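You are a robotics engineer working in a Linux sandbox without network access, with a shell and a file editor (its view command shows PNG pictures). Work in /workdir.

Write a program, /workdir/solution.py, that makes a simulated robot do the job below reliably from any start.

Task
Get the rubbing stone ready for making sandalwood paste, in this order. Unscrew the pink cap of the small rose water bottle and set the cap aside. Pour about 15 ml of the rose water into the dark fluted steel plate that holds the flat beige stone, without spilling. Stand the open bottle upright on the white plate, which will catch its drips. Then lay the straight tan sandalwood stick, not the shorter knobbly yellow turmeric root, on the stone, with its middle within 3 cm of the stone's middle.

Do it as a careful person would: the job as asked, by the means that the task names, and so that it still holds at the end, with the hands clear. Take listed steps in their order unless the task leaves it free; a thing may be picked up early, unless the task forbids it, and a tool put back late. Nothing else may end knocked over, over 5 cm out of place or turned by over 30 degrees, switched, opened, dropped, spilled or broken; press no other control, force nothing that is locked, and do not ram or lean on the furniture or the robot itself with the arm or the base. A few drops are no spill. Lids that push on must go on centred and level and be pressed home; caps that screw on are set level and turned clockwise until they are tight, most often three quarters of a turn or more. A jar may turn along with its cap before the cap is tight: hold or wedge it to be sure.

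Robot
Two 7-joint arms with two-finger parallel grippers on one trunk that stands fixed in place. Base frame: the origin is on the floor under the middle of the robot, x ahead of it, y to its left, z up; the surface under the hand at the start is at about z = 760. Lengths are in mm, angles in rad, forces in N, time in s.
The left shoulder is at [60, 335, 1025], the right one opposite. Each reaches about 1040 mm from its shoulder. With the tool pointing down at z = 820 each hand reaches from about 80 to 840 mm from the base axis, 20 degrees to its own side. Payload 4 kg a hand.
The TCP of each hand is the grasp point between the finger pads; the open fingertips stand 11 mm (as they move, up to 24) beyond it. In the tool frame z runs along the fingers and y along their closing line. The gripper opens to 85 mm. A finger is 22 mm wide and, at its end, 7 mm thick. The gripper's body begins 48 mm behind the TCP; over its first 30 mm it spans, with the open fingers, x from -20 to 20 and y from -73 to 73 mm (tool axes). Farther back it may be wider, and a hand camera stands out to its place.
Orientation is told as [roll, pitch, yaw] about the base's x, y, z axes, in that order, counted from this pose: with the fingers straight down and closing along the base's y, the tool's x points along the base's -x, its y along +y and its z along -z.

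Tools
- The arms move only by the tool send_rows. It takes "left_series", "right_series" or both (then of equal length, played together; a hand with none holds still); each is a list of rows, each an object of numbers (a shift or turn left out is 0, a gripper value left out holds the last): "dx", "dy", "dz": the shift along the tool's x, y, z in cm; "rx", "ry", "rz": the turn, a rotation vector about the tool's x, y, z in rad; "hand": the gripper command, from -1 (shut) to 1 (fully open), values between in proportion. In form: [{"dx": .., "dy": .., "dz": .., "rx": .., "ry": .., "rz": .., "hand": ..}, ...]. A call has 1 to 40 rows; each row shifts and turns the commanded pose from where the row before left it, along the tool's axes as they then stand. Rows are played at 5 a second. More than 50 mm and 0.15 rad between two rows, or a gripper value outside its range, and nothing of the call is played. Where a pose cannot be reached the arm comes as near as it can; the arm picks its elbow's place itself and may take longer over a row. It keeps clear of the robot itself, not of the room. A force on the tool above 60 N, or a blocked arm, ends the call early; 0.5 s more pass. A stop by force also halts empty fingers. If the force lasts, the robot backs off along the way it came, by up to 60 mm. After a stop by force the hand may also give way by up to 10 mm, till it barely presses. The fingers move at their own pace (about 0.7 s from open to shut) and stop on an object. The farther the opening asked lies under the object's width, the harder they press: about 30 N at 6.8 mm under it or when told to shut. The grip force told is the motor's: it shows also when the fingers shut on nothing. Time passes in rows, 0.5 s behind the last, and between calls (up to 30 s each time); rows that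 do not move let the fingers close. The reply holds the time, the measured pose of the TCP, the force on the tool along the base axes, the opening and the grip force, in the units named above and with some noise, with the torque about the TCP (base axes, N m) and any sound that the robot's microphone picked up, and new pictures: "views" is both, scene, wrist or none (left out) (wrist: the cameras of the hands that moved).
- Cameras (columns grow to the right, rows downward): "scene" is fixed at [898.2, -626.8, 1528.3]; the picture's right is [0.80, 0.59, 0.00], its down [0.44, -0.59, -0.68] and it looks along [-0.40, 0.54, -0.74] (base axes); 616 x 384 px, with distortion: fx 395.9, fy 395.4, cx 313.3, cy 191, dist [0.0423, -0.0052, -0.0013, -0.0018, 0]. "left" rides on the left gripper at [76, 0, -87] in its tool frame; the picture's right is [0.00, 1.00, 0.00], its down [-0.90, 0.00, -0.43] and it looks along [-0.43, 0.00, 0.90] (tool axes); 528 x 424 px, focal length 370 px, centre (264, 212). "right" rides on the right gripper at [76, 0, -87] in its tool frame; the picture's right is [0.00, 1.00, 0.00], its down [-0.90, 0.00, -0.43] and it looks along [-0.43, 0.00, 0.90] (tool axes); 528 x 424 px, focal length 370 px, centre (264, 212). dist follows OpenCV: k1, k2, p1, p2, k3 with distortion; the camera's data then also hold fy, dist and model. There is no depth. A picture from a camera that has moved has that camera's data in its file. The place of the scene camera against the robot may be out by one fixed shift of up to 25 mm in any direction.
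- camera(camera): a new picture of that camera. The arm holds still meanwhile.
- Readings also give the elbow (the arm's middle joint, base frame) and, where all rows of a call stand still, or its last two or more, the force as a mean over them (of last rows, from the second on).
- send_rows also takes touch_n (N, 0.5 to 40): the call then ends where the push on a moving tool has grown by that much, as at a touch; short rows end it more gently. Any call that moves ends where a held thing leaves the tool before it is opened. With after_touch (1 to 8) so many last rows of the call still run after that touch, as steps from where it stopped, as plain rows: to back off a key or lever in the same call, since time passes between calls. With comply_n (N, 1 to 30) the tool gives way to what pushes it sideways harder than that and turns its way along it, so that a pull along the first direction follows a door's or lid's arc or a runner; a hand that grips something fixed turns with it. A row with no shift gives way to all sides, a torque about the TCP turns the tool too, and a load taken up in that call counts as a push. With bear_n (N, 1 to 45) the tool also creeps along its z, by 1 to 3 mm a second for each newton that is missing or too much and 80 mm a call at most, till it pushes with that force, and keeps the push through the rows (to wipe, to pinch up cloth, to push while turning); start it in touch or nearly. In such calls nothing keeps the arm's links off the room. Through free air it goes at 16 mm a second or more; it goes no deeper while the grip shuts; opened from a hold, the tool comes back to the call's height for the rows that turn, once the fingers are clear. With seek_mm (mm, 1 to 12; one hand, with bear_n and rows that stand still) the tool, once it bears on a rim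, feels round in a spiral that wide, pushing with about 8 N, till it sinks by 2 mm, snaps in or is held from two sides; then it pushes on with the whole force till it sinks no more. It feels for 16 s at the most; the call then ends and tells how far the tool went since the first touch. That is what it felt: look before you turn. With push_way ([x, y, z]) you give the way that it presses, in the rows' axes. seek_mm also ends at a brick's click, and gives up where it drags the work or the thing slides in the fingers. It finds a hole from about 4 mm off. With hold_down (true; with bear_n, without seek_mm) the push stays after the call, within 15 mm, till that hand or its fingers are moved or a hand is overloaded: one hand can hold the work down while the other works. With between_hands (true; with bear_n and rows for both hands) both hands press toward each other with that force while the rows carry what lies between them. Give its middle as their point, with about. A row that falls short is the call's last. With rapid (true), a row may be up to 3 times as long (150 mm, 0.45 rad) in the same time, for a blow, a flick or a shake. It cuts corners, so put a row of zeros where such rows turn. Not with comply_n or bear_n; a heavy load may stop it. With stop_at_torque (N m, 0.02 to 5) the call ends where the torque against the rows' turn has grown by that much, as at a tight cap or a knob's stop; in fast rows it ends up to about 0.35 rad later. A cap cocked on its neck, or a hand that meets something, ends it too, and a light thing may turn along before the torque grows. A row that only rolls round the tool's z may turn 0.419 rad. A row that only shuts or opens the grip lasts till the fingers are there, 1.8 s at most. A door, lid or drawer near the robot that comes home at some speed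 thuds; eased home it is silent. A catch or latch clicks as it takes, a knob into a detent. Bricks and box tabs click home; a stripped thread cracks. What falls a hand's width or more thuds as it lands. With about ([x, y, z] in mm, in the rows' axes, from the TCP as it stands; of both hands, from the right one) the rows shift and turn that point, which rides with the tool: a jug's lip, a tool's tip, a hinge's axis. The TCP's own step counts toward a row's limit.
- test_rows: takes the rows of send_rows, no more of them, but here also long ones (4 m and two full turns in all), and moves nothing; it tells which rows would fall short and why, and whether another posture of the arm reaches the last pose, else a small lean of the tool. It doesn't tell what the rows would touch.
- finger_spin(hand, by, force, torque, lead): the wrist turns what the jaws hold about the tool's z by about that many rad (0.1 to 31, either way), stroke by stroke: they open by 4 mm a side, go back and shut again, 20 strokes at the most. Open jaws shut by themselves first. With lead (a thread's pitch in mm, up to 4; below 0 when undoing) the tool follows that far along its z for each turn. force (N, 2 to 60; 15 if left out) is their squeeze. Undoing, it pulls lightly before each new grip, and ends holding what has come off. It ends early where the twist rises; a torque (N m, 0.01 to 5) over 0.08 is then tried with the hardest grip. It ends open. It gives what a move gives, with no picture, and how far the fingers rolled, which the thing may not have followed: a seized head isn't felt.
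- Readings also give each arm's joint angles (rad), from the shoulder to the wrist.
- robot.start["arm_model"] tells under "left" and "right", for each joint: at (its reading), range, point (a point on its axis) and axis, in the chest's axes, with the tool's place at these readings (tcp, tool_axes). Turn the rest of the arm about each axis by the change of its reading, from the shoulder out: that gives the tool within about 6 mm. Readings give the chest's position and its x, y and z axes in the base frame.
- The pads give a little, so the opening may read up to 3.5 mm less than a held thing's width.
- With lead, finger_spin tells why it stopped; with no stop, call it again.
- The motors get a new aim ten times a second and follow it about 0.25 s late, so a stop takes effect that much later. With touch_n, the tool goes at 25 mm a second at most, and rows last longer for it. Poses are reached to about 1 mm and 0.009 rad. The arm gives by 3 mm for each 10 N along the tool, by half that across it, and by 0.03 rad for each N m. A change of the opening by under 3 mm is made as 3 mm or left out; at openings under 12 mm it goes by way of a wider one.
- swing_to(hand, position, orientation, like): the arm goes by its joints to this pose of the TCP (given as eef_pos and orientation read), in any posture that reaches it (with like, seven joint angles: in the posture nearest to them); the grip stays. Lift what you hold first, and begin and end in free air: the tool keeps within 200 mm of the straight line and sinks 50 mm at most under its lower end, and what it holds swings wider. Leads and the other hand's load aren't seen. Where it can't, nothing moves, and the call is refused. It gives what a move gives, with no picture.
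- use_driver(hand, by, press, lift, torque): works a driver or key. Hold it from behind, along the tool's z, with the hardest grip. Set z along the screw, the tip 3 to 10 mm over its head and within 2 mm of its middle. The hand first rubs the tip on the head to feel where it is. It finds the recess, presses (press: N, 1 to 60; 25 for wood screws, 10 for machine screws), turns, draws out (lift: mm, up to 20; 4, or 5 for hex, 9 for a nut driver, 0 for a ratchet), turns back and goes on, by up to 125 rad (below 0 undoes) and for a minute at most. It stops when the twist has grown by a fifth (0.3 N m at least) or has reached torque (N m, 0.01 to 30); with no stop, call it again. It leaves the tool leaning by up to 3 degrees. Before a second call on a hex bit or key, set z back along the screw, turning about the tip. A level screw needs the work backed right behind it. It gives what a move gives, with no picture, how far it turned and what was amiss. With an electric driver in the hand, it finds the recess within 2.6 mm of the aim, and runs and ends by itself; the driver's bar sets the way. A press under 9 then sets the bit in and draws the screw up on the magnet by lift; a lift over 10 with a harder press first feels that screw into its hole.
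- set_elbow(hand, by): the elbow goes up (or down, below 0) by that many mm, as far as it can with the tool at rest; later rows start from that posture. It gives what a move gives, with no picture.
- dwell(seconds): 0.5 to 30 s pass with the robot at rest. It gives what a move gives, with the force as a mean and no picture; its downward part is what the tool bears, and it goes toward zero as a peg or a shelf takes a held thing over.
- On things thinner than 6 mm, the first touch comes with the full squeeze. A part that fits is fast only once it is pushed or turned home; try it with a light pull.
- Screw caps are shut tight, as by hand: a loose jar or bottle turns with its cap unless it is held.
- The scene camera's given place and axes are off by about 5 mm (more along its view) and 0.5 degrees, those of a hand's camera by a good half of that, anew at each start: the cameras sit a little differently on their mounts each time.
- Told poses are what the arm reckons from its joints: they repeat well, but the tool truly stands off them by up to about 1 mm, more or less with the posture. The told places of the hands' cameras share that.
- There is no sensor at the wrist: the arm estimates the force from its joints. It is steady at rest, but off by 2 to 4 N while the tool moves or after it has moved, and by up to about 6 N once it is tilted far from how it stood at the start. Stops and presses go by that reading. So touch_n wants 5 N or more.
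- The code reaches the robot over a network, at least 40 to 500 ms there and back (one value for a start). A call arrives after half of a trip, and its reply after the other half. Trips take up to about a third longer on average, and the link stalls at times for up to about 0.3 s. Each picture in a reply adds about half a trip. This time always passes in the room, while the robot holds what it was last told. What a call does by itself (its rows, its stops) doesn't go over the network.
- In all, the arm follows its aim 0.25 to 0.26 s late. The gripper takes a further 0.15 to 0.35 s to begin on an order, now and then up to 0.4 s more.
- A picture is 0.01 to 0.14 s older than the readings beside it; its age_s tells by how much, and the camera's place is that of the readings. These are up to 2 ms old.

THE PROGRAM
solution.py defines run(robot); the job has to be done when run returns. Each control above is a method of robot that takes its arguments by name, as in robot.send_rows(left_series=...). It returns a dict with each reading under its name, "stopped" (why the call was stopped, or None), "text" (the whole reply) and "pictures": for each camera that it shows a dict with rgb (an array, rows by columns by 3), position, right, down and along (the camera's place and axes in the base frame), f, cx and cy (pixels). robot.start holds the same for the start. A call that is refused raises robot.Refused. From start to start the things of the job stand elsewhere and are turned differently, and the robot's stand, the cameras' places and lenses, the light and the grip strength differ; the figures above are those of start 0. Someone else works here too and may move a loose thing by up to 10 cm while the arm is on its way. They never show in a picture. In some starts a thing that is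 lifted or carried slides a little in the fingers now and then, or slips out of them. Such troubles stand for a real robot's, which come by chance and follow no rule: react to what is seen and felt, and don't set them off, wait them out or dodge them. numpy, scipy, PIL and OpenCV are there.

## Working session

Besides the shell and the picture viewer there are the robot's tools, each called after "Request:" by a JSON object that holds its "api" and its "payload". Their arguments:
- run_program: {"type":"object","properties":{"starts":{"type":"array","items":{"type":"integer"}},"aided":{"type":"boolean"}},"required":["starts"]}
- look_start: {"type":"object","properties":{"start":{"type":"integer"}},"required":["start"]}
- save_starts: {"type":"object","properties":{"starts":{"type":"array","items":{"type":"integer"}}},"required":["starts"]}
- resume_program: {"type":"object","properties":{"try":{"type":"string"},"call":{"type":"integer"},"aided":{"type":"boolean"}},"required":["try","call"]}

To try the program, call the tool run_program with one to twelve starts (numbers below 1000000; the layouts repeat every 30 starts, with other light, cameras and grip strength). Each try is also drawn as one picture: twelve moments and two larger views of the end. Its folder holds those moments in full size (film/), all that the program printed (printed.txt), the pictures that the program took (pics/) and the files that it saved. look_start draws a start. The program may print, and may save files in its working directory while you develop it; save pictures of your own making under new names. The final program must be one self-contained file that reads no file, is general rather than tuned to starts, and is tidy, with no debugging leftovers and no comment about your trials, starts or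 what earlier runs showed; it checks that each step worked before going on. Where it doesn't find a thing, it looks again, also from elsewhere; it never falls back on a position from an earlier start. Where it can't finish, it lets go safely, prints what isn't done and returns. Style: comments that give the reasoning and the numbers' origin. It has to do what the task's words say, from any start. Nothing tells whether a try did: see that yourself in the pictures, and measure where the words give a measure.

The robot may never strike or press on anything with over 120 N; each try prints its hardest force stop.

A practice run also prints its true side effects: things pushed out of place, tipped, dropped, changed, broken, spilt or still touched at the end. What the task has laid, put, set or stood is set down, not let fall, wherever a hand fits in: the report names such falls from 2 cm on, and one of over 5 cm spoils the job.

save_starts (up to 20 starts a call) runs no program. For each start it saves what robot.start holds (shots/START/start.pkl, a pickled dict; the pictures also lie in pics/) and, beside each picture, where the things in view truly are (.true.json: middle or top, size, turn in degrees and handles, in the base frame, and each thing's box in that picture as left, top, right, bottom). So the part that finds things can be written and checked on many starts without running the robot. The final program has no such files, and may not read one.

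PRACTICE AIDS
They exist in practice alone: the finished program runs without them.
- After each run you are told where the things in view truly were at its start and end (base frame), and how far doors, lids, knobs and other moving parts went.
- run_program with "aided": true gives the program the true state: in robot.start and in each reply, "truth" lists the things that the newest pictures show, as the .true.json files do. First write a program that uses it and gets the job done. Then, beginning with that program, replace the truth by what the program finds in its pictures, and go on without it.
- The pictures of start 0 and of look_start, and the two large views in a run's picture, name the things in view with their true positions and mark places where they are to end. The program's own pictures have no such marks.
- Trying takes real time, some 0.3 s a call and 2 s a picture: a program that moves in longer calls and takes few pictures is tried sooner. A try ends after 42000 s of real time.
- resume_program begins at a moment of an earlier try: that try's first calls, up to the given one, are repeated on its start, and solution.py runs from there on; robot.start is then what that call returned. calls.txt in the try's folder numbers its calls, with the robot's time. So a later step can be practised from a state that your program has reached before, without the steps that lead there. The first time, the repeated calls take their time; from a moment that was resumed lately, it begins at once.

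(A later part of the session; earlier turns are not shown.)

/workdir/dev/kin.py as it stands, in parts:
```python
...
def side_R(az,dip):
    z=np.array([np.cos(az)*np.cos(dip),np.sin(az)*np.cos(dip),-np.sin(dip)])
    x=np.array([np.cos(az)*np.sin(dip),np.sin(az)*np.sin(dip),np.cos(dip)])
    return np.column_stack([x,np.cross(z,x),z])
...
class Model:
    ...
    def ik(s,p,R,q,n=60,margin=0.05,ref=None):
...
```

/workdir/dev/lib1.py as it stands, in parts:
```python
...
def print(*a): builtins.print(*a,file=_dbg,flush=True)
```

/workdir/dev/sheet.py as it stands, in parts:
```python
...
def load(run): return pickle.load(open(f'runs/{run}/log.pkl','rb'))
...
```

View /workdir/runs/019_start1/film.png

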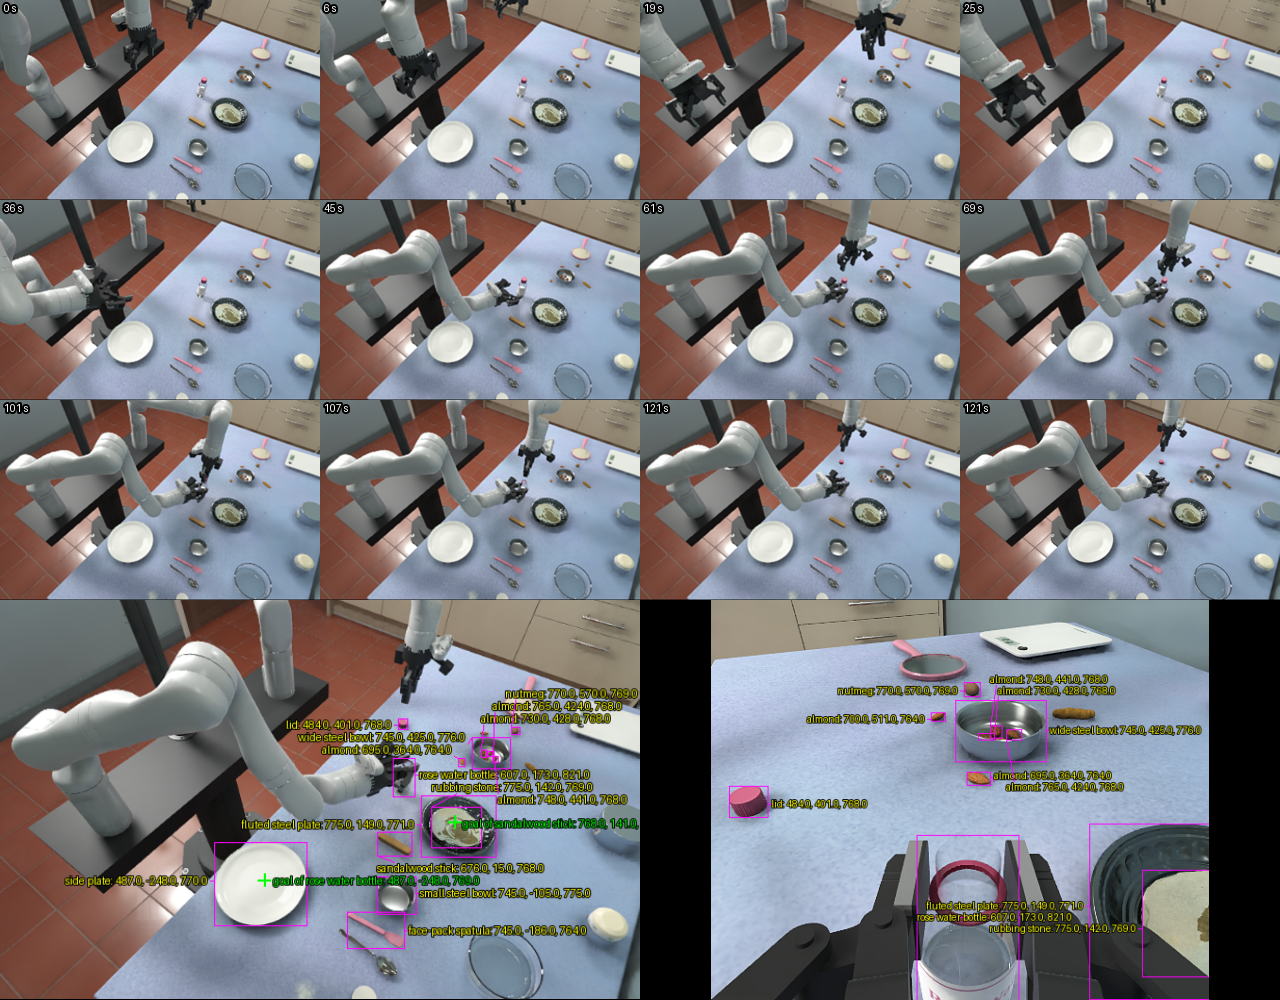

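```bash
cd /workdir && ls shots | head -40; ls shots/1; cat runs/019_start1/dbg.txt | head -32| cut -c1-200; cat runs/019_start8/dbg.txt | grep ' l ' | cut -c1-200 | tail -24
```

```text
0
1
10
11
12
13
14
15
16
17
18
19
2
3
4
5
6
7
8
9
pics
start.pkl
   1.2 l open_bottle/survey ok [ 439.7  260.  1120.4] e [-0.3  0.   0.4] w 85.3 F [-0.1, -0.9, 0.9] q [-0.7  0.4 -1.3  1.4  0.4  1.6  2.5] 
   4.0 l open_bottle/survey ok [ 439.9  259.8 1120.1] e [ 0.2 -0.2 -0.3] w 85.3 F [-0.8, -0.6, 0.7] q [ 0.6  0.2  0.5  1.4 -0.1  1.5  0.5] 
   6.0 r open_bottle/survey ok [ 439.4 -260.1 1120.2] e [-0.6 -0.1  0.2] w 85.3 F [-0.9, 1.6, 0.1] q [ 0.   0.2 -0.2  1.4  0.   1.5  2.9] 
   9.3 r open_bottle/survey ok [ 440.4 -259.8 1120.3] e [1.  0.3 0.1] w 85.3 F [-1.3, 1.2, 0.5] q [ 1.1  0.3  1.3  1.5 -0.3  1.6  0.4] 
  11.4 l open_bottle/survey ok [ 419.9  380.5 1100.6] e [-0.1  0.5  0.6] w 85.3 F [1.0, -1.9, 0.7] q [ 0.4 -0.2  0.5  1.9  0.1  1.1  0.1] 
  13.7 r open_bottle/survey ok [ 438.3 -229.9 1138.4] e [-0.5  0.1 -0.4] w 85.3 F [-0.8, -0.7, 0.4] q [ 1.5 -0.2  0.9  1.8  0.5  1.2 -0.7] 
       pic 0 right open_bottle/survey
          find_white_plate -> [ 486.1 -249.3  780. ]
  15.9 r open_bottle/survey ok [ 420.6 -380.7 1100.2] e [ 0.6 -0.7  0.2] w 85.3 F [-0.7, -0.6, 0.2] q [ 1.4 -0.5  1.   1.9  0.6  1.2 -0.5] 
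  19.1 l open_bottle/survey ok [ 709.2  130.  1137.2] e [ 0.4  0.  -1.6] w 85.3 F [-1.2, -0.6, 0.6] q [ 0.5  0.6  0.4  0.8 -0.1  1.3 -0.2] 
       pic 1 left open_bottle/survey
          find_steel_plate -> [780.4 146.1 782. ]
  22.0 l open_bottle/survey/find_bottle ok [ 468.6   70.8 1138.7] e [-0.2  0.8 -0.1] w 85.3 F [2.3, -0.1, 0.6] q [ 1.1  0.2  0.4  1.5  0.2  1.2 -0.8] 
       pic 2 left open_bottle/survey/find_bottle
          find_pink -> [607.  172.1 760. ]
  25.1 l open_bottle/survey/find_bottle ok [ 420.2  378.8 1099.1] e [ 0.2 -1.2 -0.9] w 85.3 F [1.3, -1.9, 1.2] q [ 0.9 -0.2  0.8  1.9  0.2  1.1 -0.1] 
  26.3 l open_bottle/free_spot ok [ 449.4  400.6 1049. ] e [0.6 0.6 0.2] w 85.3 F [-0.3, -0.3, 0.6] q [ 0.9 -0.2  1.   2.   0.1  0.8  0.1] 
       pic 3 left open_bottle/free_spot
  27.8 l open_bottle ok [ 419.5  380.4 1099.9] e [-0.5  0.4 -0.1] w 85.3 F [0.0, -0.3, -0.9] q [ 0.9 -0.3  0.9  1.9  0.2  1.1 -0.1] 
  38.8 r open_bottle/grasp_bottle/close_in ok [555.7  32.1 990.5] e [0.4 0.8 1.5] w 85.3 F [-1.4, 0.1, 1.4] q [ 0.2  0.6 -0.1  1.9  1.4 -0.9 -0.7] 
       pic 4 right open_bottle/grasp_bottle/close_in
          find_pink -> [607.  172.3 760. ]
  40.5 r open_bottle/grasp_bottle/close_in ok [576.4  87.2 915. ] e [ 0.4 -0.6 -1. ] w 85.3 F [-1.3, 0.1, 1.5] q [ 0.2  0.9 -0.1  1.9  1.  -1.1 -0.2] 
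       pic 5 right open_bottle/grasp_bottle/close_in
          find_pink -> [606.7 172.1 760. ]
  44.9 r open_bottle/grasp_bottle/close_in ok [587.4 120.5 839.6] e [-0.3 -0.   0.6] w 85.3 F [-0.6, -1.5, 1.5] q [ 0.3  1.1 -0.1  1.8  0.9 -1.1 -0.2] 
       pic 6 right open_bottle/grasp_bottle/close_in
          find_pink -> [605.3 168.9 760. ]
  48.0 r open_bottle/grasp_bottle/close_in ok [605.2 166.6 824.2] e [1.  0.5 0.2] w 85.3 F [-1.5, 0.2, 2.1] q [ 0.4  1.2 -0.1  1.6  0.9 -1.  -0.2] 
       pic 7 right open_bottle/grasp_bottle/close_in
          find_pink -> [605.9 169.9 760. ]
  49.7 r open_bottle/grasp_bottle ok [605.  166.5 824.1] e [-0.2 -0.1 -0.1] w 41.2 F [-1.2, 0.2, 1.9] q [ 0.4  1.2 -0.1  1.6  0.9 -1.  -0.2] 
 116.0 l set_cap_aside ok [479.7 400.3 890.2] e [-0.3  0.3  0.2] w 50.4 F [-0.4, 0.1, -1.2] q [-0.8  0.6 -0.9  1.8  0.6  1.  -0.6] 
 127.5 l pour/dose/watch_steel_plate ok [ 597.8  380.4 1038.3] e [ 0.6  0.6 -0.8] w 85.3 F [-2.5, -0.1, -0.6] q [-1.3  1.2 -1.7  1.7  0.6  0.8  0.7] 
 137.5 l pour/dose/watch_steel_plate ok [ 594.2  384.5 1039.3] e [0.3 0.4 0.2] w 85.3 F [-2.4, -0.3, -0.7] q [-1.3  1.2 -1.7  1.7  0.6  0.8  0.7] 
 161.5 l pour/dose/watch_steel_plate ok [ 592.2  384.5 1039.3] e [-0.1  0.2  0.2] w 85.3 F [-2.6, -0.9, -0.4] q [-1.3  1.2 -1.7  1.7  0.6  0.8  0.7] 
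 171.3 l pour/dose/watch_steel_plate ok [ 593.8  383.7 1039.2] e [ 0.2 -0.3  0.1] w 85.3 F [-2.6, -0.5, 0.3] q [-1.3  1.2 -1.7  1.7  0.6  0.8  0.7] 
 195.5 l pour/dose/watch_steel_plate ok [ 592.5  383.9 1039.1] e [ 0.2 -0.4 -0. ] w 85.3 F [-3.0, -0.1, -0.7] q [-1.3  1.2 -1.7  1.7  0.6  0.8  0.7] 
 205.3 l pour/dose/watch_steel_plate ok [ 593.4  385.1 1039.3] e [-0.3  0.6  0.2] w 85.3 F [-2.1, -1.9, -0.5] q [-1.3  1.2 -1.7  1.7  0.6  0.8  0.7] 
 231.6 l stand_bottle ok [ 420.1  379.8 1099.1] e [ 0.1 -0.2 -0.9] w 85.3 F [-1.6, 0.3, -1.9] q [-1.9  0.3 -2.   1.8  0.3  1.1 -0.2] 
 260.3 l lay_stick/locate_stone ok [691.1 204.9 949.3] e [ 0.1 -0.7  0.5] w 85.3 F [-2.7, -0.3, -0.6] q [-0.3  0.8 -0.9  1.5  0.9  0.8 -0.6] 
 262.6 l lay_stick ok [ 709.5  130.6 1138.4] e [ 0.7  0.6 -0.4] w 85.3 F [-2.2, 0.0, 1.2] q [ 0.1  0.7 -0.8  0.8  0.8  1.4 -0.6] 
 265.4 l lay_stick/pick_stick ok [730.1  40.7 895. ] e [-0.1  0.5 -0.3] w 50.4 F [-2.1, -1.4, -0.2] q [ 0.3  1.1 -0.8  0.6  0.8  1.4 -0.7] 
 266.9 l lay_stick/pick_stick ok [736.9  40.8 831.2] e [-0.2 -0.3  0.4] w 31.3 F [-0.3, -1.3, 0.2] q [ 0.3  1.2 -0.7  0.6  0.8  1.3 -0.7] 
 268.3 l lay_stick/pick_stick ok [741.8  42.  811.3] e [-0.   0.8  0.2] w 31.3 F [-0.2, -0.8, 0.3] q [ 0.3  1.2 -0.7  0.6  0.8  1.3 -0.7] 
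 270.3 l lay_stick/pick_stick ok [741.9  40.8 786.6] e [ 0.1 -0.4  0.5] w 31.3 F [-1.3, -1.4, 2.5] q [ 0.2  1.3 -0.7  0.7  0.8  1.2 -0.7] 
 271.5 l lay_stick/pick_stick ok [742.   40.8 786.9] e [0.1 0.  0.3] w 18.4 F [-1.3, -1.4, 2.7] q [ 0.2  1.3 -0.7  0.7  0.8  1.2 -0.7] 
 273.1 l lay_stick/pick_stick ok [742.   40.5 830.9] e [ 0.  -0.3 -1. ] w 18.4 F [-0.9, 1.0, -2.0] q [ 0.3  1.2 -0.7  0.6  0.8  1.3 -0.7] 
 275.5 l lay_stick/place_stick ok [721.5 195.4 833. ] e [-0.1  0.9  1.1] w 18.4 F [-1.5, -1.9, -1.9] q [-0.1  1.1 -0.8  1.1  0.8  1.1 -0.4] 
 277.1 l lay_stick/place_stick ok [720.9 195.2 815.7] e [-0.6 -0.2 -1.2] w 18.4 F [0.7, -1.6, 0.9] q [-0.1  1.1 -0.8  1.1  0.8  1.1 -0.5] 
 279.4 l lay_stick/place_stick NO [721.1 195.4 803. ] e [0.2 0.2 7.1] w 18.4 F [-1.5, -1.2, 0.5] q [-0.1  1.1 -0.8  1.1  0.9  1.1 -0.5] ["stopped in row 8 (left hand): the force on the tool changed by
 280.6 l lay_stick/place_stick ok [721.2 195.4 803.2] e [0.1 0.  0.2] w 36.0 F [-1.4, -1.2, 0.7] q [-0.1  1.1 -0.8  1.1  0.9  1.1 -0.5] 
 282.2 l lay_stick/place_stick ok [721.4 194.6 863.5] e [ 0.2 -0.8  0.3] w 36.0 F [-2.5, -0.8, -2.8] q [-0.1  1.  -0.8  1.   0.8  1.2 -0.4] 
 283.6 l lay_stick/locate_stone ok [695.  203.7 949.2] e [-0.6 -0.   0.4] w 85.0 F [-1.2, 0.1, 0.7] q [-0.3  0.8 -0.9  1.4  0.9  0.8 -0.6] 
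 285.3 l  ok [ 696.   203.6 1019.6] e [ 1.  -0.1 -0.4] w 85.0 F [-2.1, 0.5, -0.4] q [-0.3  0.7 -1.   1.3  0.8  1.  -0.5] 
 288.4 l  ok [ 419.4  379.8 1101.6] e [-0.6 -0.2  1.6] w 85.0 F [-0.9, -0.3, 0.3] q [-1.9  0.3 -2.   1.8  0.4  1.1 -0.2] 
```

```bash
cd /workdir && cat > /tmp/k.py <<'E'
import sys; sys.path.insert(0,'dev')
from kin import *
np.set_printoptions(precision=2,suppress=True)
S=pickle.load(open('shots/0/start.pkl','rb'))
M=Model(S,'left'); print(M.rng.T)
for p,az,dip in (([620,500,1080],15,80),([600,520,1060],20,80),([560,560,1060],25,80),([640,480,1080],15,75)):
    for ref in ([-0.3,0.6,0,1.2,0,1.2,-0.3],[-0.7,0.8,-0.7,1.3,0.6,1.2,-0.5]):
        q,e=M.ik(np.array(p,float),side_R(np.radians(az),np.radians(dip)),ref,ref=np.array(ref)); print(p,q,round(e,4))
M=Model(S,'right')
for p,az,dip in (([438,-230,1138],0,64.5),([400,-400,1080],75,25),([450,-200,1050],75,25),([450,-330,1060],75,25)):
    for ref in ([0,0.3,0,1.6,0,1.1,0],[0,0.7,0,1.9,1.3,-1.2,-0.4]):
        q,e=M.ik(np.array(p,float),side_R(np.radians(az),np.radians(dip)),ref,ref=np.array(ref)); print(p,q,round(e,4))
E
python3 /tmp/k.py; grep ' r ' runs/019_start8/dbg.txt | cut -c1-200 | tail -22; sed -n 1,30p runs/019_start8/calls.txt | cut -c1-200
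```

```text
[[-3.05 -2.2  -3.05  0.03 -3.05 -2.04 -3.05]
 [ 3.05  2.2   3.05  2.53  3.05  2.04  3.05]]
[620, 500, 1080] [-0.34  0.55 -0.07  1.03  0.03  1.4   0.01] 0.0
[620, 500, 1080] [-0.67  0.66 -0.83  1.01  0.52  1.47 -0.27] 0.0
[600, 520, 1060] [-0.37  0.51 -0.05  1.14  0.03  1.31 -0.03] 0.0
[600, 520, 1060] [-0.74  0.63 -0.82  1.13  0.5   1.39 -0.33] 0.0
[560, 560, 1060] [-0.45  0.45 -0.02  1.24  0.01  1.28 -0.01] 0.0
[560, 560, 1060] [-0.87  0.58 -0.82  1.22  0.47  1.35 -0.33] 0.0
[640, 480, 1080] [-0.29  0.51 -0.07  1.1   0.05  1.27 -0.04] 0.0
[640, 480, 1080] [-0.65  0.63 -0.84  1.08  0.54  1.35 -0.33] 0.0
[438, -230, 1138] [ 0.11 -0.11 -0.24  1.76  0.14  1.07 -0.39] 0.0
[438, -230, 1138] [-1.65 -0.77 -0.89  1.74  2.25 -1.54 -2.46] 0.0
[400, -400, 1080] [-1.11  0.48 -0.29  1.77 -0.77  1.65  2.36] 0.0
[400, -400, 1080] [-0.62  0.47  0.41  1.78  2.25 -1.88 -0.58] 0.0
[450, -200, 1050] [-0.57  0.36 -0.19  2.08 -1.14  1.28  2.4 ] 0.0
[450, -200, 1050] [-0.24  0.35  0.23  2.09  1.95 -1.42 -0.69] 0.0
[450, -330, 1060] [-0.95  0.48 -0.34  1.85 -0.88  1.45  2.32] 0.0
[450, -330, 1060] [-0.45  0.46  0.35  1.86  2.12 -1.7  -0.65] 0.0
 172.7 r dose/carry/play_holding ok [669.9 225.7 830.7] e [ 0.  -0.1  0.4] w 40.7 F [1.3, -1.2, 0.3] q [ 0.2  1.3 -0.8  1.3  0.8 -0.3 -1.3] 
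 181.3 r pour/dose/play_holding ok [670.8 224.9 834.4] e [-0.6  0.3  0.2] w 40.7 F [1.5, -0.7, 0.3] q [ 0.3  1.2 -0.6  1.4  0.7 -0.4 -1.2] 
 184.6 r dose/carry/play_holding ok [679.4 218.9 861.4] e [ 0.4 -0.2 -0.2] w 40.7 F [0.9, -0.1, 1.1] q [ 0.5  1.1 -0.3  1.4  0.4 -0.5 -0.9] 
 190.7 r measure_level/carry/play_holding ok [505.  170.9 867.8] e [1.  0.6 0.9] w 40.7 F [1.4, -1.4, 1.0] q [ 0.6  1.   0.   2.   0.7 -1.2 -0.1] 
 194.3 r measure_level/carry/play_holding ok [496.4 149.9 873.6] e [-0.4 -0.6  0.1] w 40.7 F [1.7, 1.1, -0.3] q [ 0.6  0.7  0.   1.9  1.  -0.6 -0.5] 
 200.9 r dose/carry/play_holding ok [680.8 219.4 861.1] e [ 0.4  0.1 -0.5] w 40.7 F [1.0, -1.1, 0.3] q [ 0.5  1.1 -0.2  1.4  0.5 -0.5 -1.1] 
 204.1 r pour/dose/play_holding ok [671.5 225.6 830.6] e [ 0.2 -0.4  0.3] w 40.7 F [-0.7, -1.5, -0.2] q [ 0.2  1.3 -0.6  1.3  0.9 -0.4 -1.5] 
 206.8 r dose/carry/play_holding ok [670.1 226.1 830.1] e [ 0.1  0.2 -0.2] w 40.7 F [1.1, -0.8, -0.1] q [ 0.2  1.3 -0.6  1.3  0.9 -0.4 -1.5] 
 215.4 r pour/dose/play_holding ok [671.5 224.6 834.1] e [-0.1 -0.1 -0.1] w 40.7 F [0.4, -1.4, -0.1] q [ 0.3  1.2 -0.5  1.4  0.8 -0.4 -1.4] 
 218.8 r dose/carry/play_holding ok [679.  218.9 861.7] e [-0.2 -0.3  0.1] w 40.7 F [-0.7, -0.7, 0.0] q [ 0.5  1.  -0.2  1.4  0.5 -0.5 -1.1] 
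 225.0 r measure_level/carry/play_holding ok [504.7 169.5 866.6] e [ 0.5 -0.9 -0.3] w 40.7 F [0.6, -0.2, 1.6] q [ 0.7  1.   0.2  2.   0.7 -1.3 -0.2] 
 228.6 r measure_level/carry/play_holding ok [496.6 150.6 873.6] e [-0.4 -0.   0.1] w 40.7 F [1.2, -0.8, 1.7] q [ 0.7  0.7  0.2  1.9  1.  -0.7 -0.6] 
 241.2 r stand_bottle/carry/play_holding ok [ 397.8 -462.9  903. ] e [0.4 0.6 0.5] w 40.7 F [0.4, 0.3, 0.6] q [-0.6  0.8  0.6  1.9  2.1 -1.7 -0.2] 
 244.0 r put_down/carry/play_holding ok [ 453.1 -355.5  866.7] e [-0.7  0.2 -0.2] w 40.7 F [0.1, -0.2, -0.4] q [-0.5  1.   0.4  2.   1.9 -1.7 -0. ] 
 245.4 r put_down/carry/play_holding ok [ 454.1 -355.5  854.2] e [0.3 0.2 0.3] w 40.7 F [-0.4, -1.7, 1.0] q [-0.6  1.1  0.4  2.   1.8 -1.7  0. ] 
 246.8 r put_down/carry/play_holding ok [ 453.9 -356.2  846. ] e [ 0.1 -0.5  0.1] w 40.7 F [0.1, -1.4, 0.0] q [-0.6  1.1  0.4  2.   1.8 -1.7  0. ] 
 249.3 r stand_bottle/put_down NO [ 453.5 -355.8  830.5] e [-0.4  0.4  4.6] w 40.7 F [1.3, -2.3, 2.3] q [-0.6  1.1  0.4  2.   1.8 -1.7  0.1] ["stopped in row 9 (right hand): the force on the tool chan
 251.1 r stand_bottle ok [ 453.5 -355.8  830.5] e [0. 0. 0.] w 85.0 F [1.2, -2.3, 1.9] q [-0.6  1.1  0.4  2.   1.8 -1.7  0.1] 
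 252.7 r stand_bottle ok [ 428.3 -405.2  845.9] e [-0.4 -0.3  0.4] w 85.0 F [0.0, -0.9, 1.7] q [-0.7  1.1  0.4  1.9  1.9 -1.7  0. ] 
 254.1 r stand_bottle ok [ 413.  -436.4  911. ] e [0.5 0.  0.1] w 85.0 F [0.4, -0.7, 0.3] q [-0.7  0.9  0.4  1.9  2.1 -1.8 -0.1] 
 255.7 r stand_bottle/back_off ok [ 413.  -436.1  989.7] e [ 0.   0.3 -0.3] w 85.0 F [0.9, -1.1, 2.1] q [-0.8  0.7  0.4  1.9  2.1 -1.8 -0.3] 
 257.1 r stand_bottle ok [ 400.6 -400.1 1080.1] e [ 0.6 -0.1  0.1] w 85.0 F [0.1, -1.6, 0.7] q [-0.6  0.5  0.4  1.8  2.3 -1.9 -0.6] 
1 1.4 s send_rows
2 4.0 s send_rows
3 5.8 s send_rows
4 8.8 s send_rows
5 11.0 s send_rows
6 13.0 s send_rows
7 13.1 s camera
8 15.0 s send_rows
9 18.0 s send_rows
10 18.1 s camera
11 20.7 s send_rows
12 20.8 s camera
13 23.7 s send_rows
14 24.9 s send_rows
15 25.0 s camera
16 26.2 s send_rows
17 35.1 s swing_to
18 36.9 s send_rows
19 37.0 s camera
20 38.5 s send_rows
21 38.6 s camera
22 42.9 s send_rows
23 42.9 s camera
24 45.9 s send_rows
25 46.0 s camera
26 48.3 s send_rows
27 51.0 s send_rows
28 52.0 s send_rows
29 55.6 s send_rows
30 55.6 s camera
```

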